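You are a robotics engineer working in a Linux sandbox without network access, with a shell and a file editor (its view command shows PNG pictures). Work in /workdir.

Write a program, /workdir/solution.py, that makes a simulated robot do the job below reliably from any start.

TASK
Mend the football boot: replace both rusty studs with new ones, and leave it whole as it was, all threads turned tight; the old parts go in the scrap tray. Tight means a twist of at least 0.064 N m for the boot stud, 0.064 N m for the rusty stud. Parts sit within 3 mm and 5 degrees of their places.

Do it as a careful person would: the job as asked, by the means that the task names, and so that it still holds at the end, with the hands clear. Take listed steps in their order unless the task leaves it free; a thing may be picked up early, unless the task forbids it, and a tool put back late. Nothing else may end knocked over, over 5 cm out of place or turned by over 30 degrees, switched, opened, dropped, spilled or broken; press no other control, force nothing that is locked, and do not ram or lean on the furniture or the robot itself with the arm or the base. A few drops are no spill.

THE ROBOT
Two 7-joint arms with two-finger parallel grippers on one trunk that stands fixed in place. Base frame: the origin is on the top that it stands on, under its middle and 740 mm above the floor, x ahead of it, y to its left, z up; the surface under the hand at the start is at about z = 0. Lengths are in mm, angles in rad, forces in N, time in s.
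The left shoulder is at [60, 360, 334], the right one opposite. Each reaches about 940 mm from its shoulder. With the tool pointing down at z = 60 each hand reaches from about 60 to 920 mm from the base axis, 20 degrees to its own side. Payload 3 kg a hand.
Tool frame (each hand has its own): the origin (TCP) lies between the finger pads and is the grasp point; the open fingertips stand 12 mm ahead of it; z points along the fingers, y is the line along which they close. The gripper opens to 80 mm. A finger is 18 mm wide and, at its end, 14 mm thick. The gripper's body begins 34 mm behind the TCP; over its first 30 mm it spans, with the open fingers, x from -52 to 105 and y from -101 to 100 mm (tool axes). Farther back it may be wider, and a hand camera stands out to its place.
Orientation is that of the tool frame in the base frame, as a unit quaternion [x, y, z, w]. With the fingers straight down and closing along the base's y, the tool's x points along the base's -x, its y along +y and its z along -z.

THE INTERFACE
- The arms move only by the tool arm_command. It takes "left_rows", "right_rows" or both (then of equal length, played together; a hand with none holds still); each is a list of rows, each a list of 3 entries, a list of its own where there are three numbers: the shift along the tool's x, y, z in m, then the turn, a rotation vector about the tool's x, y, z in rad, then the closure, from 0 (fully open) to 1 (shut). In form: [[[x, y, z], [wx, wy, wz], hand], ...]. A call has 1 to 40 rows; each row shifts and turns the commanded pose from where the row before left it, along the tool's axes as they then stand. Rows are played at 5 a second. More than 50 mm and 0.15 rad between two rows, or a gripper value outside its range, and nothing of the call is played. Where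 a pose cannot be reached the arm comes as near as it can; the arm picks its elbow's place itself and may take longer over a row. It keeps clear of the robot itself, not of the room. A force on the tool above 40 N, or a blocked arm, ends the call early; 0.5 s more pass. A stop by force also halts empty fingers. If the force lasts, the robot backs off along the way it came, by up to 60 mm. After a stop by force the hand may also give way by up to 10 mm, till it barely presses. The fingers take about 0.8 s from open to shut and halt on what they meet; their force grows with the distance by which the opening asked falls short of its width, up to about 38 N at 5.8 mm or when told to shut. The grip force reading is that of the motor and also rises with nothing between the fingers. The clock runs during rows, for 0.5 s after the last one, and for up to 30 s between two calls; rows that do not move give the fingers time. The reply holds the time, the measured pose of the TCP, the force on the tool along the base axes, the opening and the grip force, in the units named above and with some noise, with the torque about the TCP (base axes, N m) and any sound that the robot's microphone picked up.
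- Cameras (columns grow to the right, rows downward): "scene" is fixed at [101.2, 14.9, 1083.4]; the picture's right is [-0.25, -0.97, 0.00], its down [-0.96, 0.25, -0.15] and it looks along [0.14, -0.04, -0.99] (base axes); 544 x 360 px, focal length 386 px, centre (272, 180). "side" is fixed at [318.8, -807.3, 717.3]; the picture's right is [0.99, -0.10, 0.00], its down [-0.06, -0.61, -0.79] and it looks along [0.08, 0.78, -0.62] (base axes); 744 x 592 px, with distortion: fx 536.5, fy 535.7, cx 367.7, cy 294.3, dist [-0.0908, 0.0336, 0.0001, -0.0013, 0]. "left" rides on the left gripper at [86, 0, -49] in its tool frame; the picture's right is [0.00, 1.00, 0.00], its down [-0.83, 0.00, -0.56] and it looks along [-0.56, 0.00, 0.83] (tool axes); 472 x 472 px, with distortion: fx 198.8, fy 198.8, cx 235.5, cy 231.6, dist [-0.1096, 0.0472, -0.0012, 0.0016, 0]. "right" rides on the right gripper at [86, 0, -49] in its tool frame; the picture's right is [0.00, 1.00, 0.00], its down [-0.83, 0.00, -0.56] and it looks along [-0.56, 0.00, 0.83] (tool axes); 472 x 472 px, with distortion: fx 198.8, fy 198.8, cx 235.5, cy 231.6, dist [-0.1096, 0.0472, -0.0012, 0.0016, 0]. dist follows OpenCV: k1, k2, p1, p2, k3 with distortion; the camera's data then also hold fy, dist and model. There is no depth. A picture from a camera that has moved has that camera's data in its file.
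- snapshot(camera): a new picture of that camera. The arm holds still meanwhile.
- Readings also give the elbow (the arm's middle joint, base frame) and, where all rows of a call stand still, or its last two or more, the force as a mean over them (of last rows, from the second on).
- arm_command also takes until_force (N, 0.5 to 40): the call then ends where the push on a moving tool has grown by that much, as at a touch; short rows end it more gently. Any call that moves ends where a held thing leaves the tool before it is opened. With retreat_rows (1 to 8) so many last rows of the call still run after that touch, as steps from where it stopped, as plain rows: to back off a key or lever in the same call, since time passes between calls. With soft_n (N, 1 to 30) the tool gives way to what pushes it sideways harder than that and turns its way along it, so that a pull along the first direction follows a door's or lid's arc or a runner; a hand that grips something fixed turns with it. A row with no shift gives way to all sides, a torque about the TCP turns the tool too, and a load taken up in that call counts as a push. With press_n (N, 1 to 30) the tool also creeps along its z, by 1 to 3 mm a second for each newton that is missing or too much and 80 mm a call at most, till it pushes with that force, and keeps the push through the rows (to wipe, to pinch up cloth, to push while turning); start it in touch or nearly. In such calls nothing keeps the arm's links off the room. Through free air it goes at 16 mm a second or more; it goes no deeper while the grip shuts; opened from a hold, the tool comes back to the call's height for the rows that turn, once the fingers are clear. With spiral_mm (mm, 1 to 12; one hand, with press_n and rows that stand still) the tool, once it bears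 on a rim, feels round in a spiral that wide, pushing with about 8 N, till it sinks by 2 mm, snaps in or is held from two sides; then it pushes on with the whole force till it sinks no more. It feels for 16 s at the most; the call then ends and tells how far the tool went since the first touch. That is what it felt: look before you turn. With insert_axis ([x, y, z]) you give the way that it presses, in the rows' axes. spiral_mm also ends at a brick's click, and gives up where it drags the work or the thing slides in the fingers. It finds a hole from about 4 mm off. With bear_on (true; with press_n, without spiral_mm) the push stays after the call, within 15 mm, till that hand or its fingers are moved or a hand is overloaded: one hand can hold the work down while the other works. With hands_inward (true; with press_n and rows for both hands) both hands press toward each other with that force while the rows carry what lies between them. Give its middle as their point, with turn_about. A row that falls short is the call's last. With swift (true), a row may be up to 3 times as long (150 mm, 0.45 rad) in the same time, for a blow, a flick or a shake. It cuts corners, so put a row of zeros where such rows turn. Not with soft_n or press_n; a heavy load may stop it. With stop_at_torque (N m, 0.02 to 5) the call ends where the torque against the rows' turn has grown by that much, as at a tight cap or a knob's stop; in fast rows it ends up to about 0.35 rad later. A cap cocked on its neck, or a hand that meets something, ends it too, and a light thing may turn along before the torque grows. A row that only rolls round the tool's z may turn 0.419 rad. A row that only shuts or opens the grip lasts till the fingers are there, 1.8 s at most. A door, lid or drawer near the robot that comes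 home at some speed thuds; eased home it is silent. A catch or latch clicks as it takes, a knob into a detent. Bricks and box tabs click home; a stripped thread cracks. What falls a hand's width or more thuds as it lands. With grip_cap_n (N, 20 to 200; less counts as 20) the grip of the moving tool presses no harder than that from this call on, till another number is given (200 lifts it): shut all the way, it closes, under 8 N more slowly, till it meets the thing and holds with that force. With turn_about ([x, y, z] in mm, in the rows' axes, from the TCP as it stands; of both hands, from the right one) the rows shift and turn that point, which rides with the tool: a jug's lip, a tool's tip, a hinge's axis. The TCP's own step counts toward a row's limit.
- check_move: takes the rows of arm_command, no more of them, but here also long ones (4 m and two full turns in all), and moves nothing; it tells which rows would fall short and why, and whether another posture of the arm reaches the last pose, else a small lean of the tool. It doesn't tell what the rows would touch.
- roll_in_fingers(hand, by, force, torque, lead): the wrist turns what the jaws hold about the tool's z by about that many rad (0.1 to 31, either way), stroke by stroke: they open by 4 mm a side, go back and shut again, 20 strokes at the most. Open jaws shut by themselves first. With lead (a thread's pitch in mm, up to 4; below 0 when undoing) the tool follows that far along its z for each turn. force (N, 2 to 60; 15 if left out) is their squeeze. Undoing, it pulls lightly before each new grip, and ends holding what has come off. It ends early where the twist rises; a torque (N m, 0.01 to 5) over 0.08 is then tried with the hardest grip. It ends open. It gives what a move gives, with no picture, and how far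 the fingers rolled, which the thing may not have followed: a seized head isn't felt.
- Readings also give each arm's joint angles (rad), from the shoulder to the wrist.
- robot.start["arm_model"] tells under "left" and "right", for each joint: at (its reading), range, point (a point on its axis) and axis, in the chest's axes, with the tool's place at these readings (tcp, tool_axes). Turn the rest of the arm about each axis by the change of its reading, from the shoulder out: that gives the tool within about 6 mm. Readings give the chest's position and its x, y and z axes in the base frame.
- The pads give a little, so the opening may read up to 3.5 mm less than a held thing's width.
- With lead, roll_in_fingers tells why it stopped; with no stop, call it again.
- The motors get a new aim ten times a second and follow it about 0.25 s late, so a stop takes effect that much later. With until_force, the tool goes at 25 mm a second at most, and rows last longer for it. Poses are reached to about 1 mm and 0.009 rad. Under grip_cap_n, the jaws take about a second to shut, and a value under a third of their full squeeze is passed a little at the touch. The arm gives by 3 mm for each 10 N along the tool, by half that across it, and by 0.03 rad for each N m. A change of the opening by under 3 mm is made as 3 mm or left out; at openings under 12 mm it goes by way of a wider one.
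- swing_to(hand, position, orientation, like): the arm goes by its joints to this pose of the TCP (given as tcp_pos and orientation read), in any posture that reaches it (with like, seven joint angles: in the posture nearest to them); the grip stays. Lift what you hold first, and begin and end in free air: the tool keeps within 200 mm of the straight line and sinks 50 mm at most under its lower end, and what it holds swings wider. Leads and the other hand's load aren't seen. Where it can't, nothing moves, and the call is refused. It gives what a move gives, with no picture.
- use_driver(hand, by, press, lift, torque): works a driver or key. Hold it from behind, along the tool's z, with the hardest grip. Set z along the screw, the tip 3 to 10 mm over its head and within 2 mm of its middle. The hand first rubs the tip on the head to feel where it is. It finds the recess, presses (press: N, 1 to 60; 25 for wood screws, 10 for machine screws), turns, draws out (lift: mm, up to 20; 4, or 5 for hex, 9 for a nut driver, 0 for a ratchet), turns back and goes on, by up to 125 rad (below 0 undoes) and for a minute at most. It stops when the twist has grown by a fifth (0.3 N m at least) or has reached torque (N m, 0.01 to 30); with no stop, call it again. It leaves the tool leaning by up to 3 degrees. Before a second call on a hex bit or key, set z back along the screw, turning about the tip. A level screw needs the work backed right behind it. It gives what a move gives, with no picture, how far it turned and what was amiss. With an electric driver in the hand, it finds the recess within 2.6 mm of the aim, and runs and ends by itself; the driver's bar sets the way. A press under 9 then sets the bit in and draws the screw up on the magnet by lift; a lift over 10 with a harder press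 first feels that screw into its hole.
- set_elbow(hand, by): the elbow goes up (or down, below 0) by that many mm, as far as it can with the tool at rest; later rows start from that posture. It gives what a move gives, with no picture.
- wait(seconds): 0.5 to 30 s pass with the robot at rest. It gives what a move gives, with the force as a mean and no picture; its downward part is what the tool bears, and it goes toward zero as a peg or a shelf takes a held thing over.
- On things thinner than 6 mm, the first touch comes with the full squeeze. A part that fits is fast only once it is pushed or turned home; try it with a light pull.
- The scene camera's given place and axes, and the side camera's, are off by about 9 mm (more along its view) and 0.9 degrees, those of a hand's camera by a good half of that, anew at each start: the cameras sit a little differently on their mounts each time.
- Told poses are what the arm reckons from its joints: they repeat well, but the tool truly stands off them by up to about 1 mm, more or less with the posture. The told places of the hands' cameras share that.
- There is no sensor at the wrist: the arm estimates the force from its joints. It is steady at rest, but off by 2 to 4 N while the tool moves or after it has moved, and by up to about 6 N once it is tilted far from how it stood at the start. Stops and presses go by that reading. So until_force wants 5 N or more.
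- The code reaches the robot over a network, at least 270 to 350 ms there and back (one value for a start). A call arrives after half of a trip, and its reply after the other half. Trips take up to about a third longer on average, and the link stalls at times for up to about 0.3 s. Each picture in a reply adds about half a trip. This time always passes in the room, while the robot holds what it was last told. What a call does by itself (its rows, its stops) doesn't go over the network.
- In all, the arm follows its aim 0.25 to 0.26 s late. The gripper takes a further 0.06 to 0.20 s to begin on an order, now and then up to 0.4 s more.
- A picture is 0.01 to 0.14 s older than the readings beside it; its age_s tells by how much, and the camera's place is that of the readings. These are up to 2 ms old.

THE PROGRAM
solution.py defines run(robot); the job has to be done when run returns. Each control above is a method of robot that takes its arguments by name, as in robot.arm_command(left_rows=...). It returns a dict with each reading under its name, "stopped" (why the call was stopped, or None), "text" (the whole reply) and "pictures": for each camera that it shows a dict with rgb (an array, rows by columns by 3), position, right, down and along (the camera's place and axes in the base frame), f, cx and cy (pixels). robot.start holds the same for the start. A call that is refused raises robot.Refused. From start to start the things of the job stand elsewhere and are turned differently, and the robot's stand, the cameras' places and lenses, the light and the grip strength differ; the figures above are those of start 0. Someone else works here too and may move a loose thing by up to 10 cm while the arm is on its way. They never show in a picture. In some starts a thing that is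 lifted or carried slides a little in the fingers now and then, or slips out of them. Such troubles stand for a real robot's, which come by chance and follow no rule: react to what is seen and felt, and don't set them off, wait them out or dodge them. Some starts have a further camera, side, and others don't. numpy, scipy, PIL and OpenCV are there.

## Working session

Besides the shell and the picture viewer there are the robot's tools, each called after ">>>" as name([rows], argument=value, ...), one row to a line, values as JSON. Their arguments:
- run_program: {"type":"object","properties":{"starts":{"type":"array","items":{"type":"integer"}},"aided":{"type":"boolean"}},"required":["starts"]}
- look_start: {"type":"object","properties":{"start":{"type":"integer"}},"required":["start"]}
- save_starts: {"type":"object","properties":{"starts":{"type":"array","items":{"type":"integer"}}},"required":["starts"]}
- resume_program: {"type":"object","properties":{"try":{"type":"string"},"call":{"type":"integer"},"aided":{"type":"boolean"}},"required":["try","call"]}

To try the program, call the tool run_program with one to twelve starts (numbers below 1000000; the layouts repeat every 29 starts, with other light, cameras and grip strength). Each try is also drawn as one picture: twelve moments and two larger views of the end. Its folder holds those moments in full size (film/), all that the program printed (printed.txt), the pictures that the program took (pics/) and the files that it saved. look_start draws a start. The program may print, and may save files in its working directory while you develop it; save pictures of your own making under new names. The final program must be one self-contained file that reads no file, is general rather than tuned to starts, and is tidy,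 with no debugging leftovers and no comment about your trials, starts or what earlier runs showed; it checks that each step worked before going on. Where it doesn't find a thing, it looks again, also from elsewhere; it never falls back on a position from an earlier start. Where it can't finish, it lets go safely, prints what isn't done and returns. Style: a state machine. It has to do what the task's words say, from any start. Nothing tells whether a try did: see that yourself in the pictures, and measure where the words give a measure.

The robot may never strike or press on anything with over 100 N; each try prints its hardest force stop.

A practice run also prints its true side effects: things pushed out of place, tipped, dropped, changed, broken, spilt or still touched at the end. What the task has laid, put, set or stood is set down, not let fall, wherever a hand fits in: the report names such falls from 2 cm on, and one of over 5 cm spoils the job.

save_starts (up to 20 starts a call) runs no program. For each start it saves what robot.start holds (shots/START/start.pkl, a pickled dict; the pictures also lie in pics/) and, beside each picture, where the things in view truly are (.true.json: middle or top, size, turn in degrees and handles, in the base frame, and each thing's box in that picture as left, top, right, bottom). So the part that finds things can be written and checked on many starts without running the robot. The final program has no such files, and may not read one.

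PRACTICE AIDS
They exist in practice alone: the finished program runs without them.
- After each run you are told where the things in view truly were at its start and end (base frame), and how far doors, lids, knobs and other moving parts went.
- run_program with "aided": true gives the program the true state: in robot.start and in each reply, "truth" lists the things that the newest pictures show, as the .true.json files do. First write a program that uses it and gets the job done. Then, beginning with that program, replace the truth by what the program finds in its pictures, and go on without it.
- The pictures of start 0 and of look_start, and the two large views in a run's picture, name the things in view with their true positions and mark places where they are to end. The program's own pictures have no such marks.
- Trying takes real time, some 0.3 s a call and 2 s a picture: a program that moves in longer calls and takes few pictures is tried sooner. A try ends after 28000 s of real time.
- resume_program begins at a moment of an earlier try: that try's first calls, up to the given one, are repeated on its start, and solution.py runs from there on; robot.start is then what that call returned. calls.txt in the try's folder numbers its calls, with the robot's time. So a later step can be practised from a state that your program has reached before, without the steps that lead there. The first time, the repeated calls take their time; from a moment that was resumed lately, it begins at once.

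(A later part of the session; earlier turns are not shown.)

```bash
cd /workdir; cat src/a_head.py src/b_arm.py src/c_plan.py
```

```text
"""Mend a football boot: the rusty studs go into the scrap tray, new ones are screwed in.

Lengths are in mm, angles in rad unless a name says degrees, all in the base frame.
A pose is a pair (position, 3 x 3 matrix whose columns are the axes).
"""
from dataclasses import dataclass, field
from itertools import product

import cv2
import numpy as np
from scipy import ndimage, optimize
from scipy.sparse import csgraph
from scipy.spatial.transform import Rotation

HANDS = ("right", "left")
UP = np.array([0.0, 0.0, 1.0])
STILL = ((0, 0, 0), (0, 0, 0))


class Trouble(Exception):
    """A step did not work out."""


class NoWay(Trouble):
    """No hand can get to a place."""


# ---------------------------------------------------------------- geometry

def norm(v):
    return np.linalg.norm(v, axis=-1)


def unit(v):
    v = np.asarray(v, float)
    return v / norm(v)[..., None]


def heading(angle):
    return np.array([np.cos(angle), np.sin(angle), 0.0])


def bearing(v):
    return np.arctan2(v[1], v[0])


def turn(axis, angle):
    """Rotation matrices about the x (0), y (1) or z (2) axis."""
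    i, j = (axis + 1) % 3, (axis + 2) % 3
    m = np.zeros(np.shape(angle) + (3, 3))
    m[..., axis, axis] = 1
    m[..., i, i] = m[..., j, j] = np.cos(angle)
    m[..., j, i] = np.sin(angle)
    m[..., i, j] = -np.sin(angle)
    return m


def tool_axes(yaw, tilt_deg=0.0, lean_deg=0.0):
    """Fingers down with the camera toward yaw; a tilt lifts the camera, a lean lifts a finger."""
    return turn(2, yaw) @ turn(0, np.radians(lean_deg)) @ turn(1, -np.radians(tilt_deg)) @ np.diag([1.0, -1.0, -1.0])


def grid(*ranges):
    return np.array(list(product(*ranges)), float)


# ---------------------------------------------------------------- the arms
# The left arm is the mirror image of the right one, with the same joint readings.

MIRROR = {"right": np.array([1.0, 1.0, 1.0]), "left": np.array([1.0, -1.0, 1.0])}
SHOULDER = np.array([60.0, -360.0, 334.0])
TO_ELBOW, TO_WRIST, TO_TCP = np.array([[82.5, 0, 316], [-82.5, 0, 384], [-88, 0, 207]])
JOINT_LOW = np.array([-2.862, -1.727, -2.862, 0.105, -2.862, -0.575, -3.647])
JOINT_HIGH = np.array([2.862, 1.727, 2.862, 3.036, 2.862, 3.124, 2.076])
# Resting postures, high over the bench; they differ in where the bulges of the shoulder point.
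PARKED = np.array([(a, -0.3, -a, 1.65, 0.0, 1.6, -0.78) for a in (0.0, 0.75, 1.5, -0.75)])

# Balls that cover the links: link, centre in the link's frame, radius.
LINK_BALLS = np.array([
    (0, 0, -80, 0, 58), (0, 0, -30, 0, 60), (0, 0, -10, -60, 60), (0, 0, 0, -110, 60), (0, 0, 0, -170, 58),
    (1, 0, 30, 0, 60), (1, 0, 80, 0, 58), (1, 0, 20, 60, 62), (1, 0, 0, 115, 62), (1, 0, 0, 170, 60),
    (2, 0, 0, 216, 60), (2, 25, 15, 265, 58), (2, 80, 65, 316, 56), (2, 80, 20, 316, 56),
    (3, 0, -20, 0, 56), (3, 0, -65, 0, 56), (3, -55, -15, 50, 58), (3, -80, 0, 100, 60),
    (4, 0, 0, -225, 60), (4, 0, 45, -180, 52), (4, 0, 75, -140, 38), (4, 0, 85, -100, 38),
    (4, 0, 90, -55, 42), (4, 0, 80, 0, 52), (4, 0, 50, 0, 55),
    (5, 0, 0, 0, 56), (5, -45, 0, -5, 55), (5, -88, 0, -35, 50), (5, -88, 0, 12, 48)], float)
COLUMN, FOREARM, MOVING = slice(0, 10), slice(16, 22), slice(7, None)


def other_hand(hand):
    return HANDS[1 - HANDS.index(hand)]


def link_frames(q):
    """Origins and axes of the right arm's seven links; the last one is the tool."""
    q = np.asarray(q, float)
    pos, rot = np.broadcast_to(SHOULDER, q.shape[:-1] + (3,)), np.eye(3)
    origins, axes = [], []
    for j, step in enumerate((None, None, None, TO_ELBOW, TO_WRIST, None, TO_TCP)):
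        if step is not None:
            pos = pos + rot @ step
        rot = rot @ turn(1 if j % 2 else 2, q[..., j])
        origins.append(pos)
        axes.append(rot)
    return np.stack(origins, -2), np.stack(axes, -3)


def mirrored(hand, pos, rot):
    m = MIRROR[hand]
    return pos * m, rot * m[:, None] * m


def tool_pose(hand, q):
    origins, axes = link_frames(q)
    return mirrored(hand, origins[..., 6, :], axes[..., 6, :, :])


def link_balls(hand, q):
    origins, axes = link_frames(q)
    link = LINK_BALLS[:, 0].astype(int)
    centres = origins[..., link, :] + np.einsum("...nij,nj->...ni", axes[..., link, :, :], LINK_BALLS[:, 1:4])
    return centres * MIRROR[hand]


def postures(hand, pos, rot, count=48):
    """All joint angles that give this tool pose, for a range of angles of the last joint."""
    pos, rot = mirrored(hand, pos, rot)
    q7 = np.linspace(JOINT_LOW[6], JOINT_HIGH[6], count)
    rot6 = rot @ turn(2, -q7)
    span = pos - rot6 @ TO_TCP - SHOULDER
    a, b = norm(TO_ELBOW), norm(TO_WRIST)
    found = []
    with np.errstate(invalid="ignore"):
        q4 = np.arccos((norm(span) ** 2 - a * a - b * b) / (2 * a * b)) + np.arccos(TO_ELBOW @ TO_WRIST / (a * b))
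        span4 = turn(1, -q4) @ TO_ELBOW + TO_WRIST
        span6 = np.einsum("nji,nj->ni", rot6, span)
        for wrist, shoulder in product((1, -1), repeat=2):
            q6 = np.arctan2(-span6[:, 0], span6[:, 2]) + wrist * np.arccos(span4[:, 2] / norm(span6[:, ::2]))
            span5 = np.einsum("nij,nj->ni", turn(1, q6), span6) * np.sign(span4[:, :1])
            q5 = np.arctan2(-span5[:, 1], span5[:, 0])
            rot3 = rot6 @ turn(1, -q6) @ turn(2, -q5) @ turn(1, -q4)
            q1 = np.arctan2(shoulder * rot3[:, 1, 2], shoulder * rot3[:, 0, 2])
            q2 = shoulder * np.arccos(np.clip(rot3[:, 2, 2], -1, 1))
            q3 = np.arctan2(shoulder * rot3[:, 2, 1], -shoulder * rot3[:, 2, 0])
            found.append(np.stack([q1, q2, q3, q4, q5, (q6 + 1.5) % (2 * np.pi) - 1.5, q7], -1))
    q = np.concatenate(found)
    return q[joint_room(q) > 0]


def joint_room(q):
    return np.minimum(q - JOINT_LOW, JOINT_HIGH - q).min(-1)


def follow(hand, q, pos, rot):
    """The postures that the postures q pass into when the tool moves to a pose near by, and the miss."""
    pos, rot = mirrored(hand, pos, rot)
    for _ in range(4):
        origins, axes = link_frames(q)
        hinge = np.stack([axes[:, j, :, 1 if j % 2 else 2] for j in range(7)], 1)
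        jacobian = np.concatenate([np.cross(hinge, origins[:, 6:] - origins), 300 * hinge], 2)
        twist = Rotation.from_matrix(rot @ axes[:, 6].transpose(0, 2, 1)).as_rotvec()
        miss = np.concatenate([pos - origins[:, 6], 300 * twist], 1)
        normal = jacobian.transpose(0, 2, 1) @ jacobian + 25 * np.eye(6)
        q = q + (jacobian @ np.linalg.solve(normal, miss[..., None]))[..., 0]
    return q, norm(miss)


def balls(points, radius):
    return np.column_stack([points, np.full(len(points), float(radius))])


# Balls (x, y, z, radius) that cover the shut fingers and the rest of the hand, in the tool frame.
FINGER_BALLS = np.vstack([
    balls(grid((-8, 0, 8), (-13, -7, -1, 1, 7, 13), (11, 2, -6)), 1),
    *[balls(grid((-4, 4), (-y, y), (z,)), 7) for y, z in ((11, -12), (16, -21), (20, -30))]])
HAND_BALLS = np.vstack([
    balls(grid((-10, 10), np.linspace(-90, 90, 11), (-46,)), 12),
    balls(grid((-13, 13), np.linspace(-88, 88, 9), (-68, -97)), 16),
    balls(grid((-46,), (-13, 0, 13), (-52, -65, -78)), 6.5),
    balls(np.array([(x, y, z) for y in (-9, 9) for x, z in ((82, -65), (94, -55), (106, -69), (93, -79))]), 5),
    [(93, 0, -67, 14), (65, 0, -80, 8), (45, 0, -88, 8), (0, 0, -130, 46), (0, 0, -165, 46),
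     (0, -62, -138, 32), (0, 70, -118, 12), (0, 96, -112, 14)]])


# ---------------------------------------------------------------- obstacles

@dataclass
class Prism:
    """A box whose edges along its own z axis are rounded."""
    centre: np.ndarray
    half: tuple
    radius: float = 0.0
    axes: np.ndarray = field(default_factory=lambda: np.eye(3))

    def distance(self, points):
        d = np.abs((points - self.centre) @ self.axes) - self.half
        x, y, z = d[..., 0] + self.radius, d[..., 1] + self.radius, d[..., 2]
        side = np.hypot(np.maximum(x, 0), np.maximum(y, 0)) + np.minimum(np.maximum(x, y), 0) - self.radius
        return np.hypot(np.maximum(side, 0), np.maximum(z, 0)) + np.minimum(np.maximum(side, z), 0)


def prism(xs, ys, zs, radius=0.0, at=(0, 0, 0), axes=np.eye(3)):
    """The prism between these limits, in a frame with origin at and these axes."""
    limits = np.array([xs, ys, zs], float)
    return Prism(at + axes @ limits.mean(1), tuple(np.diff(limits)[:, 0] / 2), radius, axes)


def post(at, radius, top):
    return prism((-radius, radius), (-radius, radius), (0, top), radius, at=np.array([at[0], at[1], 0]))


ROBOT_FIXED = [
    post((0, 0), 50, 48), post((0, 0), 38, 95), prism((-100, 64), (-21, 21), (95, 101), 4),
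    prism((-21, 21), (-20, 20), (0, 1000), 15, at=np.array([-10, 0, 104]), axes=turn(1, -0.18)),
    *[part for y in (-360, 360) for part in (
        prism((-75, 128), (y - 68, y + 68), (0, 70), 60), prism((-75, 120), (y - 60, y + 60), (0, 145), 58),
        prism((-95, 135), (y - 97, y + 97), (0, 22), 45))]]


class Room:
    """What one arm has to keep clear of: the bench, prisms, the other arm and itself."""
    NEEDED = {"fingers": 1.0, "hand": 3.0, "arm": 14.0, "robot": 11.0}

    def __init__(self, hand, prisms, other_q):
        self.hand, self.prisms, self.other_q = hand, prisms, other_q
        other = other_hand(hand)
        pos, rot = tool_pose(other, other_q)
        tool = np.array([(0, y, -60, 55) for y in (-60, 0, 60)] + [(0, y, 0, 35) for y in (-35, 35)]
                        + [(85, 0, -67, 30), (0, 0, -140, 70)], float)
        self.other = np.vstack([np.column_stack([link_balls(other, other_q), LINK_BALLS[:, 4]]),
                                np.column_stack([pos + tool[:, :3] @ rot.T, tool[:, 3]])])

    @staticmethod
    def _gap(prisms, centres, radii, far=60.0):
        middle = centres.mean(-2)
        extent = (norm(centres - middle[:, None]) + radii).max(-1)
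        gap = np.full(len(centres), far)
        for p in prisms:
            near = p.distance(middle) - extent < far
            if near.any():
                gap[near] = np.minimum(gap[near], (p.distance(centres[near]) - radii).min(-1))
        return gap

    @staticmethod
    def _ball_gap(centres, radii, others, other_radii):
        square = ((centres ** 2).sum(-1)[..., None] + (others ** 2).sum(-1)[..., None, :]
                  - 2 * centres @ others.swapaxes(-1, -2))
        return (np.sqrt(np.maximum(square, 0)) - radii[:, None] - other_radii).min((-1, -2))

    def _placed(self, shape, pos, rot, opening=0.0):
        spread = np.reshape(opening, (-1, 1, 1)) / 2 * np.sign(shape[:, :3]) * [0, 1, 0]
        return pos[:, None] + ((shape[:, :3] + spread) * MIRROR[self.hand]) @ rot.swapaxes(-1, -2), shape[:, 3]

    def _part_room(self, part, centres, radii):
        robot = np.minimum(self._gap(ROBOT_FIXED, centres, radii),
                           self._ball_gap(centres, radii, self.other[:, :3], self.other[:, 3]))
        return np.minimum(self._gap(self.prisms, centres, radii) - self.NEEDED[part], robot - self.NEEDED["robot"])

    def tool_room(self, pos, rot, opening):
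        """Clearance beyond what is needed, for many tool poses. The bench top counts only where it is too near."""
        room = np.full(len(pos), np.inf)
        for part, shape, spread in (("fingers", FINGER_BALLS, opening), ("hand", HAND_BALLS, 0.0)):
            centres, radii = self._placed(shape, pos, rot, spread)
            above = (centres[..., 2] - radii).min(-1) - self.NEEDED[part]
            room = np.minimum.reduce([room, np.where(above < 0, above, np.inf), self._part_room(part, centres, radii)])
        return room

    def goal_room(self, goals, roll=0.0):
        pos, rot, opening = (np.array([getattr(goal, name) for goal in goals]) for name in ("pos", "rot", "opening"))
        return np.concatenate([self.tool_room(pos[some], rot[some] @ turn(2, roll), opening[some])
                               for some in np.array_split(np.arange(len(goals)), len(goals) // 200 + 1)])

    def arm_room(self, q):
        """Clearance of the links beyond what is needed, for many postures."""
        links, radii = link_balls(self.hand, q), LINK_BALLS[:, 4]
        hand, hand_radii = self._placed(HAND_BALLS, *tool_pose(self.hand, q))
        own = np.minimum.reduce([
            self._ball_gap(hand, hand_radii, links[:, COLUMN], radii[COLUMN]),
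            self._ball_gap(links[:, -8:], radii[-8:], links[:, COLUMN], radii[COLUMN]),
            self._ball_gap(hand[:, :-5], hand_radii[:-5], links[:, FOREARM], radii[FOREARM])])
        above = (links[:, MOVING, 2] - radii[MOVING]).min(-1) - self.NEEDED["arm"]
        return np.minimum.reduce([own - self.NEEDED["robot"], above,
                                  self._part_room("arm", links[:, MOVING], radii[MOVING])])

    def air(self, q, opening):
        """How freely these postures may be passed through at speed."""
        pos, rot = tool_pose(self.hand, q)
        hand, radii = self._placed(np.vstack([FINGER_BALLS, HAND_BALLS]), pos, rot)
        above = (hand[..., 2] - radii).min(-1) - 15
        return np.minimum.reduce([self.tool_room(pos, rot, opening), above, self.arm_room(q) + 12])


# ---------------------------------------------------------------- planning

FREE_AIR = 20.0
STEP = 12.0
STEPS = STEP * unit([d for d in grid((-1, 0, 1), (-1, 0, 1), (0, 1, 2)) if d.any() and tuple(d) != (0, 0, 2)])


@dataclass
class Goal:
    """A tool pose to work at. The tool leaves it straight along one of the ways out, and goes on slowly
    for the standoff at least. Sweep is how far the work there rolls the hand."""
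    pos: np.ndarray
    rot: np.ndarray
    cost: float = 0.0
    opening: float = 30.0
    ways_out: tuple = (UP,)
    standoff: float = 48.0
    sweep: float = 0.0
    note: object = None


@dataclass
class Approach:
    """A path of tool poses from free air to a goal, and the posture in which to begin it."""
    room: Room
    goal: Goal
    path: list
    q: np.ndarray
    cost: float


def shortage(room, wanted):
    """A cost that grows as the room shrinks, and is infinite where there is none."""
    return np.where(room < 0, np.inf, 3 * np.clip(1 - room / wanted, 0, None) ** 2)


def strain(room, q):
    return shortage(room.arm_room(q), 35) + 1.3 * shortage(joint_room(q) - 0.05, 0.3)


def escape(room, goal, q, breadth=6):
    """Steps from the goal into free air by the roomiest way; None if there is none."""
    ways = [(0.0, 0.0, [(goal.pos, goal.rot)], q, way_out) for way_out in goal.ways_out]
    for count in range(28):
        options = []
        for spent, worst, path, q, last in ways:
            pos, rot = path[-1]
            gone = norm(pos - goal.pos)
            if gone > goal.standoff - 1 and room.air(q[None], goal.opening)[0] > FREE_AIR + max(22 - count, 3):
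                return Approach(room, goal, path[::-1], q, worst + 0.02 * count)
            moves = [(STEP * last, rot, 0.0)]
            if count > 1:
                moves += [(STEP * last, turn(axis, angle) @ rot, 0.12) for axis in range(3) for angle in (-0.07, 0.07)]
                moves += [(step, rot, 0.2 * (1 - step @ last / STEP)) for step in STEPS]
            options += [(spent + effort + 0.5 * (1 - step[2] / STEP), worst, path, q, step, pos + step, turned)
                        for step, turned, effort in moves if norm(pos + step - goal.pos) > gone + 3]
        if not options:
            break
        spent, worst, paths, qs, steps, places, rots = zip(*options)
        qs, miss = follow(room.hand, np.array(qs), np.array(places), np.array(rots))
        cost = shortage(room.tool_room(np.array(places), np.array(rots), goal.opening), 20) + strain(room, qs)
        cost[miss > 1] = np.inf
        ways = []
        for i in np.argsort(cost + spent):
            if np.isfinite(cost[i]) and len(ways) < breadth and all(np.abs(qs[i] - way[3]).max() > 0.02 for way in ways):
                ways.append((spent[i] + cost[i], max(worst[i], cost[i]), paths[i] + [(places[i], rots[i])], qs[i],
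                             unit(steps[i])))
    return None


def footholds(room, goals, q_now, count):
    """The most promising goals that this arm can stand at, as (least cost, own cost, goal, posture)."""
    rolls = goals[0].sweep * np.linspace(-1, 1, 7 if goals[0].sweep else 1)
    tight = shortage(np.min([room.goal_room(goals, roll) for roll in rolls], 0), 20)
    found = []
    for i in np.argsort(tight + [goal.cost for goal in goals])[:600]:
        if len(found) >= count or not np.isfinite(tight[i]):
            break
        q = postures(room.hand, goals[i].pos, goals[i].rot)
        q = q[joint_room(q) > 0.06]
        if len(q):
            own = goals[i].cost + 0.25 * np.abs(q[:, 2]) + 0.4 * q[:, 4] ** 2 + 0.1 * np.abs(q - q_now).max(-1)
            least = own + tight[i] + np.max([strain(room, q + roll * np.eye(7)[6]) for roll in rolls[::3]], 0)
            best = least.argmin()
            if np.isfinite(least[best]):
                found.append((least[best], own[best], goals[i], q[best]))
    return found


def approaches(rooms, goals, q_now, count=3):
    """The best few ways to any of the goals; rooms holds (room, extra cost), q_now each hand's posture."""
    holds = [(least + extra, own + extra, room, goal, q) for room, extra in rooms
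             for least, own, goal, q in footholds(room, goals, q_now[room.hand], 40)]
    found = []
    for tried, (least, own, room, goal, q) in enumerate(sorted(holds, key=lambda hold: hold[0])):
        if tried > 40 or len(found) >= count and (least > found[0].cost - 0.3 or tried > 12):
            break
        approach = escape(room, goal, q)
        if approach:
            approach.cost = max(least, approach.cost + own)
            found = sorted(found + [approach], key=lambda a: a.cost)
    return found


def ways_to(goals, prisms, hands, q_now):
    """Approaches in the order in which to try them; hands tells what using each hand costs extra.
    The idle arm rests in whichever posture leaves most room."""
    if not goals:
        return []
    found = approaches([(Room(hand, prisms, PARKED[0]), hands[hand]) for hand in hands], goals, q_now)
    if not found or found[0].cost > 4:
        found += approaches([(Room(hand, prisms, q), hands[hand] + 0.3) for hand in hands for q in PARKED[1:]],
                            goals, q_now)
    return sorted(found, key=lambda approach: approach.cost)


def route(room, q_from, q_to, opening):
    """Postures to pass through, joined by straight lines of the joints in free air; None if there are none."""
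    def line(a, b):
        return np.linspace(a, b, int(np.abs(b - a).max() / 0.06) + 3)

    def free(a, b):
        q = line(a, b)
        needed = np.minimum(FREE_AIR, leeway + 30 * np.abs(q - q_from).max(-1))
        return all((room.air(q[part], opening) >= needed[part]).all() for part in (slice(2, None, 5), slice(None)))

    def detour():
        """The shortest way over random postures; a link is tested only once a way would use it."""
        random = np.random.default_rng(0)
        centres = np.array([q_from, q_to, PARKED[0]])
        shares = random.dirichlet((0.5, 0.5, 0.4), (900, 2)).repeat((4, 3), 1)     # for the arm, and for the wrist
        vias = (shares * centres.T).sum(-1) + random.normal(0, random.uniform(0.05, 0.3, (900, 1)), (900, 7))
        vias = vias[joint_room(vias) > 0.12]
        nodes = np.vstack([centres, vias[room.air(vias, opening) > FREE_AIR + 5][:250]])
        lengths, tested = norm(nodes[:, None] - nodes) ** 1.3 + 0.6, set()
        for _ in range(150):
            _, before = csgraph.dijkstra(lengths, indices=1, return_predecessors=True)
            way = [0]
            while way[-1] > 1 or len(way) == 1:
                way.append(before[way[-1]])
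            if way[-1] < 0:
                break
            for link in zip(way, way[1:]):
                if link not in tested and not free(*nodes[list(link)]):
                    lengths[link] = lengths[link[::-1]] = np.inf
                    break
                tested.add(link)
            else:
                return list(nodes[way[1:]])
        return None

    def split(a, b):
        """Pieces so short that the tool stays near the straight line in each."""
        pos = tool_pose(room.hand, line(a, b))[0]
        bulge = norm(pos - np.linspace(pos[0], pos[-1], len(pos))).max()
        if bulge < 90 and pos[:, 2].min() > min(pos[0, 2], pos[-1, 2]) - 25:
            return [b]
        return split(a, (a + b) / 2) + split((a + b) / 2, b)

    leeway = room.air(q_from[None], opening)[0] - 3
    path = [q_to] if free(q_from, q_to) else detour()
    return path and [q for a, b in zip([q_from] + path, path) for q in split(a, b)]
```

```bash
cd /workdir; cat src/d_things.py src/e_body.py
```

```text
# ---------------------------------------------------------------- the things of the job

# A stud's frame: the origin is in the middle of the face that bears on the boot, z points to its tip,
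# and x to a corner of its hexagon.
THREAD, HEX, HEAD = 6.0, 8.0, 19.0
MIDDLE = (HEAD - THREAD) / 2
FLATS, CORNERS, THREAD_RADIUS, CONE_RADII = 16.0, 18.5, 2.5, (7.6, 4.0)

# The boot's frame: the origin is on the bench under its middle, x points to the heel.
SOLE_Z, SEAT_Z, PLATE_Z = 136.0, 143.2, 12.0
SEATS = np.array([(-74, -30), (-74, 30), (-18, -30), (-18, 31), (108, -20), (108, 20)], float)
BLOCK_SIZE, BLOCK_Z = 95.0, 16.0
TRAY_SIZE, TRAY_FLOOR_Z, TRAY_RIM_Z = (124.0, 94.0), 4.0, 28.0
LEAFLET_WIDTH, LEAFLET_DEPTH, LEAFLET_Z = 420.0, 193.0, 265.0


@dataclass
class Place:
    """Where a thing stands on the bench, and how it is turned."""
    pos: np.ndarray
    yaw: float

    @property
    def axes(self):
        return turn(2, self.yaw)

    def point(self, x, y, z=0.0):
        return self.pos + self.axes @ np.array([x, y, z], float)

    def prism(self, xs, ys, zs, radius=0.0):
        return prism(xs, ys, zs, radius, self.pos, self.axes)


@dataclass(eq=False)
class Stud:
    pos: np.ndarray
    rot: np.ndarray
    rusty: bool = False

    @property
    def axis(self):
        return self.rot[:, 2]

    @property
    def middle(self):
        return self.pos + self.axis * MIDDLE

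    def points(self):
        return self.pos + np.vstack(STUD_PARTS) @ self.rot.T

    def seen_from(self, pos, rot):
        return Stud((self.pos - pos) @ rot, rot.T @ self.rot, self.rusty)

    def prism(self):
        return prism((-9.3, 9.3), (-9.3, 9.3), (-THREAD, HEAD), 9.3, self.pos, self.rot)


@dataclass(eq=False)
class Seat:
    """A threaded hole of the sole. Its stud is "good", "rusty", "standing" loose in it, or "missing"."""
    pos: np.ndarray
    stud: str

    def prism(self):
        return post(self.pos, 10, SEAT_Z + {"missing": 0, "standing": THREAD + HEAD}.get(self.stud, HEAD + 1))


def boot_prisms(boot):
    """Sole, toe cap, instep, heel, strap, and the stand's post and plate."""
    return [boot.prism((-138, 25), (-42, 42), (104, SOLE_Z + 1), 42),
            boot.prism((-120, 35), (-50, 50), (104, SOLE_Z + 1), 50),
            boot.prism((-125, 25), (-45, 45), (86, 105), 45),
            boot.prism((-80, 25), (-40, 40), (70, 87), 38),
            boot.prism((-30, 139), (-40, 40), (42, SOLE_Z + 1), 39),
            boot.prism((26, 54), (-48, 48), (0, SOLE_Z + 3)),
            boot.prism((50, 115), (-25, 25), (0, 60), 20),
            boot.prism((-56, 136), (-57, 57), (0, PLATE_Z))]


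def block_prisms(block):
    half = BLOCK_SIZE / 2
    return [block.prism((-half, half), (-half, half), (0, BLOCK_Z))]


def tray_floor(tray):
    a, b = np.array(TRAY_SIZE) / 2
    return tray.prism((-a, a), (-b, b), (-TRAY_FLOOR_Z, TRAY_FLOOR_Z))


def tray_prisms(tray):
    a, b = np.array(TRAY_SIZE) / 2 + 4
    return [tray.prism(xs, ys, (0, TRAY_RIM_Z)) for s in (-1, 1) for xs, ys in (
        (sorted((s * a, s * (a - 9))), (-b, b)), ((-a, a), sorted((s * b, s * (b - 9)))))]


def leaflet_prisms(leaflet):
    """The leaflet's place is the middle of its lower edge; it leans back along x."""
    half = LEAFLET_WIDTH / 2 + 15
    slope = leaflet.axes @ turn(1, -np.arctan2(LEAFLET_Z, LEAFLET_DEPTH))
    return [prism((-5, np.hypot(LEAFLET_Z, LEAFLET_DEPTH) + 5), (-half, half), (-200, 12), 0, leaflet.pos, slope)]


def wall_prisms(back, front, right, left):
    """The arms stay over the bench, since a wall may stand at any of its edges but the one behind the robot."""
    wide, high = (-2000, 2000), (0, 2000)
    return [prism((front, 2000), wide, high), prism((-2000, min(back, -330)), wide, high),
            prism(wide, (left, 2000), high), prism(wide, (-2000, right), high)]


# ---------------------------------------------------------------- grasps and views

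CAMERA_AT = np.array([86.0, 0.0, -49.0])
TIP_AHEAD, FINGER_HALF, FLOOR_GAP = 12.0, 9.0, 1.3
FULL_OPENING, FITTING_TILT = 80.0, 12.0
YAWS = np.radians(np.arange(0, 360, 15))


def ways_out(rot):
    """Upward directions in which a thing slides out from between the fingers."""
    level = unit(np.cross(rot[:, 1], UP))
    return tuple(np.cos(a) * UP + np.sin(a) * level for a in np.radians((0, 30, -30, 60, -60)))


def low_grasp(point, rot, along):
    """The TCP's place at which the pads take a point at their given x, the fingers reaching just under it."""
    height = TIP_AHEAD * -rot[2, 2] + FINGER_HALF * abs(rot[2, 0]) - (FLATS / 2 - FLOOR_GAP)
    return point - along * rot[:, 0] + (height + along * rot[2, 0]) / rot[2, 2] * rot[:, 2]


def fitting_grasps(stud):
    """The grasp of a lying stud by its hexagon that leaves the thread free and has the camera over its tip."""
    rot = tool_axes(bearing(stud.axis), -FITTING_TILT)
    return [Goal(low_grasp(stud.pos, rot, 0.8 - FINGER_HALF), rot, ways_out=ways_out(rot))]


def fetching_grasps(stud, room):
    """Any grasps by which a loose stud can be taken elsewhere. Across its hexagon is best; where room is
    short the hand stands off to a side, and a finger sweeps the stud to the middle."""
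    def grasp(yaw, tilt, aside, along):
        rot = tool_axes(yaw, tilt)
        endwise = abs(rot[:, 1] @ stud.axis)
        pos = low_grasp(stud.pos + 5.5 * stud.axis, rot, along - np.clip(FINGER_HALF * rot[2, 0], -4.2, 4.2))
        cost = (1.5 * endwise + 3 * endwise * np.sqrt(max(1 - endwise ** 2, 0))
                + abs(tilt) / 40 + abs(aside) / 12 + abs(along) / 4)
        return Goal(pos + aside * rot[:, 1], rot, cost, 28 + 8 * endwise + 1.7 * abs(aside), ways_out(rot))

    random = np.random.default_rng(0)
    low, high = (-np.pi, -48, -25, -2), (np.pi, 60, 25, 2)
    samples, found = random.uniform(low, high, (1200, 4)), []
    samples[::2, 2] = 0
    for _ in range(4):
        goals = [grasp(*sample) for sample in samples]
        gaps = room.goal_room(goals)
        found += [goal for goal, gap in zip(goals, gaps) if gap > 0]
        if len(found) > 250:
            break
        best = samples[np.argsort(-gaps)[:150]]
        samples = (best.repeat(6, 0) + random.normal(0, (0.1, 4, 4, 0.7), (900, 4))).clip(low, high)
    return found


def top_grasps(seat, height):
    """Grasps of the stud in a seat from above, with room to turn it."""
    return [Goal(seat + height * UP, tool_axes(yaw), opening=26.0, sweep=1.1) for yaw in YAWS]


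def standing_poses(held, seat):
    """Poses that stand a stud, given in the tool frame, on its thread over a seat."""
    goals = []
    for yaw in YAWS:
        rot = Rotation.align_vectors([UP], [held.axis])[0].as_matrix()
        rot = turn(2, yaw) @ rot
        goals.append(Goal(seat + THREAD * UP - rot @ held.pos, rot, opening=27.0, standoff=36.0))
    return goals


def tray_poses(held, tray, taken):
    """Poses that set a stud, held from above, down in the tray, away from those that lie there."""
    goals = []
    for x, y, yaw, tilt in product((-28, 0, 28), (-12, 0, 12), YAWS[::2], (0, 20, -20)):
        rot, spot = tool_axes(yaw, tilt), tray.point(x, y, TRAY_FLOOR_Z)
        lowest = max(-(held.points() @ rot[2]).min(), TIP_AHEAD + 3)
        crowded = sum(np.clip(45 - norm(spot - other), 0, None) / 8 for other in taken)
        goals.append(Goal(spot + lowest * UP, rot, abs(tilt) / 20 + abs(y) / 30 + crowded, 26.0))
    return goals


def overlooks(x, y, z):
    """Poses with the hand camera at this place, looking straight down."""
    rots = [(tool_axes(yaw, 34), abs(yaw - np.pi) / 2) for yaw in YAWS[6:19:2]]
    return [Goal(np.array([x, y, z]) - rot @ CAMERA_AT, rot, cost, FULL_OPENING, standoff=0) for rot, cost in rots]


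def looks_at(target, prisms, distances):
    """Poses from which the hand camera has a clear view of the target, a little beyond the fingers."""
    goals = []
    for (rank, distance), yaw, slant, tilt in product(enumerate(distances), YAWS[::2], (0, 15, 30, -15), (30, 10, -5)):
        sight = turn(2, yaw) @ turn(1, np.radians(slant)) @ UP
        ray = target + np.arange(25, distance, 12)[:, None] * sight
        if all(p.distance(ray).min() > 8 for p in prisms):
            rot = tool_axes(yaw, tilt - slant)
            cost = 0.7 * rank + abs(slant) / 25 + (30 - tilt) / 50
            goals.append(Goal(target + distance * sight - rot @ CAMERA_AT, rot, cost, standoff=0))
    return goals


# ---------------------------------------------------------------- moving

BRISK, CAREFUL, GENTLE, TOUCHING = 12.0, 5.0, 2.0, 1.0     # mm in a row


class Body:
    """The two arms: their latest readings, and the ways to move them."""

    def __init__(self, robot):
        self.robot, self.readings = robot, robot.start
        self.opening = {hand: self.width(hand) for hand in HANDS}
        self.way_back = {hand: [] for hand in HANDS}

    def order(self, control, **arguments):
        self.readings = getattr(self.robot, control)(**arguments)
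        for hand in HANDS:
            if self.opening[hand] == 0 and self.width(hand) < 9:
                self.opening[hand] = 20.0
                raise Trouble(f"the {hand} hand has lost its stud")
        return self.readings["stopped"]

    def pose(self, hand):
        return (np.array(self.readings[hand + "_tcp_pos"], float),
                Rotation.from_quat(self.readings[hand + "_orientation"]).as_matrix())

    def q(self, hand):
        return np.array(self.readings[hand + "_joint angles"], float)

    def width(self, hand):
        return self.readings[hand + "_width"]

    def play(self, hand, steps, **options):
        """Plays (shift, turn) steps with the present opening; tells why they were stopped, if they were."""
        closure = float(np.clip(1 - self.opening[hand] / FULL_OPENING, 0, 1))
        rows = [[(np.array(shift) / 1000).tolist(), np.array(twist, float).tolist(), closure] for shift, twist in steps]
        for first in range(0, len(rows), 40):
            stopped = self.order("arm_command", **{hand + "_rows": rows[first:first + 40]}, **options)
            if stopped:
                return stopped
        return None

    def grip(self, hand, opening, **options):
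        self.opening[hand] = opening
        self.play(hand, [STILL], **options)
        return self.width(hand)

    def roll(self, hand, **options):
        """Turns the stud between the fingers; tells why that stopped, if it did."""
        stopped = self.order("roll_in_fingers", hand=hand, force=15, **options)
        self.opening[hand] = max(self.width(hand), 1.0)
        self.way_back[hand] = [(pos, self.pose(hand)[1]) for pos, _ in self.way_back[hand]]
        return stopped

    def glide(self, hand, poses, pace, **options):
        """Goes through the poses on straight lines."""
        pos, rot = self.pose(hand)
        steps = []
        for to_pos, to_rot in poses:
            twist = Rotation.from_matrix(rot.T @ to_rot).as_rotvec()
            count = int(max(norm(to_pos - pos), 120 * norm(twist)) / pace) + 1
            for i in range(count):
                axes = rot @ Rotation.from_rotvec(twist * i / count).as_matrix()
                steps.append(((to_pos - pos) @ axes / count, twist / count))
            pos, rot = to_pos, to_rot
        return self.play(hand, steps, **options)

    def feel_along(self, hand, poses, pace=CAREFUL, force=10):
        """Goes through the poses unless something is in the way; tells whether it got to the end.
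        A stop counts as a touch once it comes again at the same place."""
        poses, last_stop = list(poses), None
        for _ in range(8):
            stopped = self.glide(hand, poses, pace, until_force=force)
            here = self.pose(hand)[0]
            if norm(here - poses[-1][0]) < (0.8 if stopped else 1.6) or last_stop is not None and norm(here - last_stop) < 2:
                break
            last_stop = here
            while len(poses) > 1 and norm(poses[1][0] - here) < norm(poses[1][0] - poses[0][0]) + 2:
                poses.pop(0)
        return norm(self.pose(hand)[0] - poses[-1][0]) < 2.5

    def swing(self, room, q, opening):
        """Takes the arm to a posture through free air; tells whether it got there. A refused swing is halved."""
        hand = room.hand
        if np.abs(q - self.q(hand)).max() < 0.02:
            return True
        vias = route(room, self.q(hand), q, opening)
        while vias:
            pos, rot = tool_pose(hand, vias[0])
            try:
                stopped = self.order("swing_to", hand=hand, position=pos.tolist(), like=vias[0].tolist(),
                                     orientation=Rotation.from_matrix(rot).as_quat().tolist())
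            except self.robot.Refused:
                if np.abs(vias[0] - self.q(hand)).max() < 0.3 or len(vias) > 12:
                    return False
                vias.insert(0, (vias[0] + self.q(hand)) / 2)
                continue
            if stopped or np.abs(vias.pop(0) - self.q(hand)).max() > 0.6:
                return False
        return vias is not None

    def back_out(self, hand):
        """Leaves the way it came."""
        here = self.pose(hand)[0]
        path = self.way_back[hand]
        if len(path) > 1:
            nearest = int(np.argmin([norm(pos - here) for pos, _ in path]))
            if not self.feel_along(hand, path[min(nearest + 1, len(path) - 1):], force=15):
                raise Trouble(f"the {hand} hand is caught on something")
        self.way_back[hand] = []

    def amend(self, hand, shift, spin=np.eye(3)):
        """Moves the end of the present approach, and the steps next to it; gives the steps that are left to go."""
        end = self.way_back[hand][0][0]
        for i, (pos, rot) in enumerate(self.way_back[hand][:3]):
            self.way_back[hand][i] = (end + shift + spin @ (pos - end), spin @ rot)
        return self.way_back[hand][2::-1]

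    def plan(self, goals, prisms, hands=HANDS):
        hands = hands if isinstance(hands, dict) else dict.fromkeys(hands, 0.0)
        return ways_to(goals, prisms, hands, {hand: self.q(hand) for hand in HANDS})

    def withdraw(self):
        for hand in HANDS:
            self.back_out(hand)

    def go_near(self, approaches, short=0):
        """Follows the first of the approaches that works, but for its last few steps."""
        self.withdraw()
        for approach in approaches:
            room, opening = approach.room, approach.goal.opening
            hand, other = room.hand, other_hand(room.hand)
            if not self.swing(Room(other, room.prisms, self.q(hand)), room.other_q, self.width(other)):
                continue
            if self.opening[hand] > 0 and abs(self.opening[hand] - opening) > 1:
                self.grip(hand, opening)
            if not self.swing(room, approach.q, opening):
                continue
            path = approach.path[:max(len(approach.path) - short, 1)]
            self.way_back[hand] = approach.path[::-1]
            if len(path) == 1 or self.feel_along(hand, path[1:]):
                return hand, approach.goal
            self.back_out(hand)
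        raise NoWay("there is no way to get there")
```

```bash
cd /workdir; cat src/f_view.py src/g_find.py src/h_studs.py
```

```text
# ---------------------------------------------------------------- pictures

def blurred(image, sigma):
    return cv2.GaussianBlur(image.astype(np.float32), (0, 0), sigma)


def best_of(score, start, spans, rounds=4, count=600):
    """Climbs to a peak of the score, which takes many rows of parameters at once."""
    random = np.random.default_rng(0)
    best, spans = np.array(start, float), np.array(spans, float)
    for _ in range(rounds):
        trials = np.vstack([best, best + random.uniform(-1, 1, (count, len(best))) * spans])
        scores = score(trials)
        best, spans = trials[scores.argmax()], spans / 2
    return best, scores.max()


def bench_colour(colour):
    """The commonest strong yellow: the measure against which all colours are taken."""
    yellow = colour[(np.abs(colour[..., 0] - 0.2) < 0.25) & (colour[..., 1] < -0.4) & (colour[..., 2] > 4.1)]
    middle = np.array([0.2, -0.8, 4.9], np.float32)
    for tolerance in (0.6, 0.2):
        alike = yellow[norm(yellow[:, :2] - middle[:2]) < tolerance]
        if len(alike) > 300:
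            middle = np.median(alike, 0)
    return middle


# Colours as they differ from the bench's: lowest and highest redness, blueness and lightness.
COLOURS = {"bench": ((-0.2, 0.16), (-0.6, 0.17), (-1.5, 2)),
           "pale": ((-0.4, 0.03), (0.3, 2), (-0.7, 2)),
           "steel": ((-0.5, 0.06), (0.3, 2), (-1.0, 2)),
           "dark": ((-0.6, 0.2), (0.25, 2), (-4, -0.8)),
           "brown": ((0.1, 0.62), (-0.3, 0.4), (-1.5, 0.25)),
           "red": ((0.45, 3), (0.25, 2), (-2, 1)),
           "wood": ((-0.02, 0.22), (0.15, 0.45), (-0.25, 0.6))}


class View:
    """A hand camera's picture, with the pose and the opening of the hand and both arms' joint angles."""

    def __init__(self, picture, hand, pose, width, q):
        self.picture, self.hand, self.pose, self.width, self.q = picture, hand, pose, width, q
        self.remount(np.zeros(4))
        rgb = picture["rgb"].astype(np.float32)
        logs = np.log(blurred(rgb, 0.7) + 6)
        colour = np.dstack([logs[..., 0] - logs[..., 1], logs[..., 2] - logs[..., 1],
                            blurred(np.log(rgb.mean(2) + 12), 0.6)])
        self.colour = colour - bench_colour(colour)
        self.red, self.blue, self.light = cv2.split(self.colour)

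    def likeness(self, colour):
        """For each pixel, from 0 to 1, how well it has one of the COLOURS."""
        low, high = np.array(COLOURS[colour], np.float32).T
        return np.clip(0.5 + np.minimum(self.colour - low, high - self.colour) / [0.12, 0.16, 0.3], 0, 1).min(-1)

    def unhidden(self):
        """1 for the pixels that the hand itself does not cover, else 0."""
        pos, rot = self.pose
        finger = np.vstack([grid((-11, 11), (-2, 15), (14,)), grid((-15, 15), (2, 33), (-40,))]) + [0, self.width / 2, 0]
        mask = np.ones(self.light.shape, np.float32)
        for part in (finger, finger * [1, -1, 1]):
            cv2.fillConvexPoly(mask, cv2.convexHull(self.project(pos + part @ rot.T).astype(np.int32)), 0)
        mask[int(self.project(pos + rot @ [30, 0, -33])[1]):] = 0
        return mask

    def remount(self, mount):
        """Takes the camera to sit off its told place by a shift along its own axes and a roll."""
        axes = np.column_stack([self.picture[name] for name in ("right", "down", "along")])
        self.pos, self.axes = self.picture["position"] + axes @ mount[:3], axes @ turn(2, mount[3])

    def pixels(self, seen):
        """Columns and rows of points given in the camera's axes; they lie outside the picture if not in view."""
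        k1, k2, p1, p2, k3 = self.picture.get("dist", np.zeros(5))
        depth = np.maximum(seen[..., 2], 1e-3)
        x, y = np.clip(seen[..., 0] / depth, -2, 2), np.clip(seen[..., 1] / depth, -2, 2)
        r2 = x * x + y * y
        gain = 1 + r2 * (k1 + r2 * (k2 + r2 * k3))
        x, y = x * gain + 2 * p1 * x * y + p2 * (r2 + 2 * x * x), y * gain + 2 * p2 * x * y + p1 * (r2 + 2 * y * y)
        f = self.picture["f"]
        return np.stack([x * f + self.picture["cx"], y * self.picture.get("fy", f) + self.picture["cy"]], -1)

    def project(self, points):
        return self.pixels((points - self.pos) @ self.axes)

    @staticmethod
    def sample(image, pixels):
        flat = pixels.reshape(-1, 2).astype(np.float32)
        rows = np.resize(flat, (len(flat) // 1024 + 1, 1024, 2))
        values = cv2.remap(image, rows, None, cv2.INTER_LINEAR, borderMode=cv2.BORDER_CONSTANT, borderValue=0)
        return values.reshape(-1, *image.shape[2:])[:len(flat)].reshape(pixels.shape[:-1] + image.shape[2:])


def pad_edges(width, reach):
    """Pairs of points just on and just off the black finger pads, in the tool frame."""
    front, back, thick = TIP_AHEAD, -2.9, 9.2
    edges = ([(FINGER_HALF, y, front, 0.5, 0, 0.8) for y in np.linspace(2.5, 7.5, 7)]
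             + [(-FINGER_HALF, y, back, -0.5, 0, -0.8) for y in np.linspace(2.5, 7, 7)]
             + [(FINGER_HALF, thick, z, 0, 1, 0) for z in np.linspace(-1, 9, 7)]
             + [(x, thick - 0.9, back, 0, 1, 0) for x in (-6, -3, 0, 3)])
    edges = np.array(edges, float) + [0, width / 2, 0, 0, 0, 0]
    edges = np.vstack([edges, edges * [1, -1, 1, 1, -1, 1]])
    return np.array([edges[:, :3] - reach * edges[:, 3:], edges[:, :3] + reach * edges[:, 3:]])


def find_mount(views):
    """How a hand's camera really sits, told by where its pictures show the finger pads."""
    def contrast(mounts, reach):
        total = 0
        for view in views:
            view.remount(np.zeros(4))
            pos, rot = view.pose
            seen = (pos + pad_edges(view.width, reach).reshape(-1, 3) @ rot.T - view.pos) @ view.axes
            seen = (seen - mounts[:, None, :3]) @ turn(2, mounts[:, 3])
            on, off = np.split(view.sample(view.light, view.pixels(seen)), 2, 1)
            total = total + np.sqrt(np.clip(off - on, 0, 1.5) + 0.05).mean(1) - 0.3 * (on.mean(1) + 1)
        return total / len(views)

    shifts = grid(np.arange(-14, 15), np.arange(-14, 15), np.arange(-20, 21, 2), (0,))
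    mount = shifts[contrast(shifts, 1.5).argmax()]
    return best_of(lambda mounts: contrast(mounts, 0.6), mount, (1.2, 1.2, 2.5, 0.025), rounds=5)


# ---------------------------------------------------------------- finding the large things

MAP_CORNER, MAP_SIZE, MAP_CELL = np.array([-330.0, -960.0]), (380, 640), 3.0


def map_points(z):
    cells = np.moveaxis(np.indices(MAP_SIZE), 0, -1) * MAP_CELL + MAP_CORNER
    return np.dstack([cells, np.full(MAP_SIZE, float(z))])


def top_map(views, colour, z):
    """How much the pictures show a colour at height z, from -1 to 1; 0 where none of them looks."""
    total, weight = 0.0, 0.02
    for view in views:
        points = map_points(z)
        pixels = view.project(points)
        trust = view.sample(view.unhidden(), pixels) * np.clip(300 / norm(points - view.pos), 0, 1) ** 3
        total, weight = total + trust * (2 * view.sample(view.likeness(colour), pixels) - 1), weight + trust
    return (total / weight).astype(np.float32)


def locate(views, signs, yaws):
    """The place that agrees best with the signs of a thing, and how well, from -1 to 1.
    A sign is (colour, height, weight, points that have this colour, or lack it if the weight is below 0)."""
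    sharp = {(colour, z): None for colour, z, _, _ in signs}
    sharp = {key: top_map(views, *key) for key in sharp}
    soft = {key: blurred(image, 1.5) for key, image in sharp.items()}

    def agreement(places, maps):
        cells, spin = (places[:, :2] - MAP_CORNER) / MAP_CELL @ [1j, 1], np.exp(-1j * places[:, 2])
        total = 0
        for colour, z, weight, points in signs:
            at = (cells[:, None] + spin[:, None] * (points @ [1j, 1] / MAP_CELL)).astype(np.complex64)
            total = total + weight * View.sample(maps[colour, z], at[..., None].view(np.float32)).mean(1)
        return total / sum(abs(sign[2]) for sign in signs)

    spots = grid(np.arange(-100, 700, 12), np.arange(-700, 700, 12))
    tries = [np.column_stack([spots, np.full(len(spots), yaw)]) for yaw in yaws]
    tries = sorted(((places[scores.argmax()], scores.max()) for places in tries for scores in [agreement(places, soft)]),
                   key=lambda pair: -pair[1])
    best, score = max((best_of(lambda places: agreement(places, sharp), start, (12, 12, 0.15), 5, 300)
                       for start, _ in tries[:3]), key=lambda pair: pair[1])
    return Place(np.array([best[0], best[1], 0.0]), best[2]), score


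def rectangle(length, width, step=12.0):
    """Points along the outline of a rectangle."""
    xs, ys = (np.linspace(-side / 2, side / 2, int(side / step) + 2) for side in (length, width))
    return np.vstack([grid(xs, ys[[0, -1]]), grid(xs[[0, -1]], ys[1:-1])])


def sole_outline(grown):
    xs, halves = np.array([(-136, 0), (-130, 17), (-120, 30), (-100, 41), (-80, 46.5), (-50, 48.5), (-20, 45.5), (10, 42),
                           (55, 38.3), (80, 38), (100, 36), (120, 27), (133, 14), (138, 0)]).T
    points = np.vstack([np.column_stack([xs, halves]), np.column_stack([xs, -halves])[-2:0:-1]])
    along = unit(np.roll(points, -1, 0) - np.roll(points, 1, 0))
    return points + grown * along[:, ::-1] * [-1, 1]


def find_boot(views):
    across = np.arange(-30, 31, 12)
    signs = [("pale", SOLE_Z, 1.0, sole_outline(-4)), ("pale", SOLE_Z, -1.0, sole_outline(4)),
             ("brown", SOLE_Z + 2, 0.7, grid((32, 46), across)), ("pale", SOLE_Z, 0.4, grid((23, 55), across))]
    return locate(views, signs, np.radians(np.arange(0, 360, 7.5)))


def find_tray(views):
    length, width = TRAY_SIZE
    signs = [("red", TRAY_RIM_Z, 1.0, rectangle(length - 8, width - 8)),
             ("red", TRAY_RIM_Z, -0.6, rectangle(length + 14, width + 14))]
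    return locate(views, signs, np.radians(np.arange(0, 180, 10)))


def find_block(views):
    signs = [("wood", BLOCK_Z, 1.0, rectangle(BLOCK_SIZE - 10, BLOCK_SIZE - 10)),
             ("bench", BLOCK_Z, 0.6, rectangle(BLOCK_SIZE + 20, BLOCK_SIZE + 20))]
    return locate(views, signs, np.radians(np.arange(0, 90, 15)))


def find_leaflet(views):
    half = LEAFLET_WIDTH / 2
    across = np.linspace(12 - half, half - 12, 16)
    signs = [("bench", 0, 1.0, grid((-9,), across)), ("pale", 0, 1.0, grid((9,), across))]
    for z in (30, 90):
        back = (z * LEAFLET_DEPTH / LEAFLET_Z,)
        signs += [("pale", z, 0.4, grid(back, (8 - half, half - 8))), ("bench", z, 0.4, grid(back, (-8 - half, half + 8)))]
    return locate(views, signs, np.radians(np.arange(0, 360, 4)))


def find_bench(views):
    """The back, front, right and left edges of the bench, as far as it is seen."""
    bare = np.max([top_map([view], "bench", 0) for view in views], 0) > 0.2
    pieces, _ = ndimage.label(ndimage.binary_opening(bare, iterations=3))
    seen = map_points(0)[pieces == np.bincount(pieces[pieces > 0]).argmax()]
    return seen[:, 0].min(), seen[:, 0].max(), seen[:, 1].min(), seen[:, 1].max()


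# ---------------------------------------------------------------- finding studs

def rings(corners, *radii_and_heights):
    angles = (np.arange(corners) + 0.5) * 2 * np.pi / corners
    return np.array([radius * heading(a) + z * UP for radius, z in radii_and_heights for a in angles])


# Points whose hulls are a stud's hexagon, cone and thread, as they look.
STUD_PARTS = [rings(6, (9.2, 0), (9.2, 9)), rings(12, (7.4, 9), (6.3, 14.5), (4, HEAD)),
              rings(8, (THREAD_RADIUS, -THREAD), (THREAD_RADIUS, 0))]


def lying(middle, angle):
    rot = np.column_stack([heading(angle + np.pi / 2), UP, heading(angle)])
    return Stud(middle - rot[:, 2] * MIDDLE, rot)


def on_tip(middle, angle):
    return Stud(middle + UP * MIDDLE, tool_axes(angle))


def upright(middle, angle):
    return Stud(middle - UP * MIDDLE, turn(2, angle))


def in_sight(view, point, prisms, margin):
    """Whether the line of sight to a point passes all prisms and both arms."""
    sight = view.pos - point
    ray = point + np.arange(14, norm(sight) - 60, 8)[:, None] * unit(sight)
    arms = [norm(ray[:, None] - link_balls(hand, view.q[hand])) - LINK_BALLS[:, 4] for hand in HANDS]
    return (view.sample(view.unhidden(), view.project(point[None]))[0] > 0.9
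            and all(gap.min(initial=np.inf) > margin for gap in arms + [p.distance(ray) for p in prisms + ROBOT_FIXED]))


def coverage(views, colour, points):
    """How much of what the pictures show of these points has the colour, from 0 to 1."""
    seen = [view.sample(view.unhidden(), view.project(points)) for view in views]
    like = [view.sample(view.likeness(colour), view.project(points)) for view in views]
    return np.sum(np.multiply(seen, like)) / (np.sum(seen) + 1e-6)


def specks(view, floor_at):
    """The middles of the specks of steel or rust in a picture that are as large as a stud."""
    points = map_points(FLATS / 2)
    for colour in ("steel", "brown"):
        image = view.sample(view.likeness(colour), view.project(points))
        pieces, _ = ndimage.label(ndimage.binary_opening(image > 0.5, np.ones((3, 3))))
        for number, box in enumerate(ndimage.find_objects(pieces), 1):
            if max(pieces[box].shape) * MAP_CELL < 55:
                piece = points[box][pieces[box] == number]
                middle = piece.mean(0)
                if 130 < len(piece) * MAP_CELL ** 2 < 1000:
                    yield middle + (view.pos - middle) * floor_at(middle) / (view.pos - middle)[2]


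def stud_spots(views, prisms, floor_at):
    """Where loose studs seem to be; those on which the pictures agree best come first."""
    def shows(view, point):
        return norm(view.pos - point) < 650 and in_sight(view, point, prisms, 2)

    found = [(view, middle) for view in views for middle in specks(view, floor_at) if shows(view, middle)]
    found.sort(key=lambda pair: norm(pair[0].pos - pair[1]))
    spots = []
    for _, middle in found:
        if all(norm(middle - spot) > 18 for _, spot in spots):
            agreeing = sum(norm(other - middle) < 18 for _, other in found)
            spots.append((agreeing / (0.5 + sum(shows(view, middle) for view in views)), middle))
    return [spot for _, spot in sorted(spots, key=lambda pair: -pair[0])]


class Patch:
    """A picture's part round a point, as if looked at straight, and how far it stands out from the ground there."""
    SIZE, CELL = 200, 0.25

    def __init__(self, view, middle, colour=None):
        sight = unit(middle - view.pos)
        right = unit(np.cross(view.axes[:, 1], sight))
        self.eye, self.axes = view.pos, np.column_stack([right, np.cross(sight, right), sight])
        self.focal = norm(middle - view.pos) / self.CELL
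        cells = np.moveaxis(np.indices((self.SIZE, self.SIZE))[::-1], 0, -1) - self.SIZE / 2
        pixels = view.project(middle + self.CELL * cells @ self.axes[:, :2].T)
        self.colour, self.seen = view.sample(view.colour, pixels), view.sample(view.unhidden(), pixels) > 0.9
        if colour:
            self.odd = view.sample(view.likeness(colour), pixels)
        else:
            apart = self.colour - (np.median(self.colour[self.seen], 0) if self.seen.any() else 0)
            apart = np.maximum(norm(apart[..., :2]) / 0.24, apart[..., 2] / 0.5)
            self.odd = np.minimum(np.clip(apart - 0.5, 0, 1), 1 - view.sample(view.likeness("bench"), pixels) ** 2)

    def outline(self, stud):
        mask = np.zeros(self.odd.shape, np.uint8)
        for part in STUD_PARTS:
            seen = (stud.pos + part @ stud.rot.T - self.eye) @ self.axes
            pixels = seen[:, :2] / seen[:, 2:] * self.focal + self.SIZE / 2
            cv2.fillConvexPoly(mask, cv2.convexHull((pixels * 8).astype(np.int32)), 1, shift=3)
        return mask

    def match(self, stud):
        """From 0 to 1: how well the stud's outline parts what stands out from what does not."""
        inside = self.outline(stud)
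        rim = cv2.dilate(inside, np.ones((25, 25), np.uint8)) - inside
        return cv2.mean(self.odd, inside * self.seen)[0] - cv2.mean(self.odd, rim * self.seen)[0]

    def fit(self, stance, middle, angles):
        """The stud of this stance that matches best, moved on the level from the given middle, and its match."""
        def placed(x):
            return stance(middle + [x[0], x[1], 0], x[2] / 10)

        def climb(start, tolerance):
            simplex = np.vstack([start, start + 12 * tolerance * np.eye(3)])
            return optimize.minimize(lambda x: -self.match(placed(x)), start, method="Nelder-Mead",
                                     options=dict(initial_simplex=simplex, xatol=tolerance, fatol=1))

        rough = min((climb(np.array([0, 0, 10 * angle]), 0.3) for angle in angles), key=lambda result: result.fun)
        best = climb(rough.x, 0.06)
        stud = placed(best.x)
        stud.rusty = cv2.mean(self.colour, self.outline(stud))[0] > 0.12
        return stud, -best.fun


def fit_loose(view, middle, floor):
    """The loose stud near a point, and how well it matches the picture."""
    patch = Patch(view, middle)
    return max(patch.fit(lying, np.array([*middle[:2], floor + FLATS / 2]), YAWS[::3]),
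               patch.fit(on_tip, np.array([*middle[:2], floor + HEAD - MIDDLE]), (0, 0.5)), key=lambda fit: fit[1])
```

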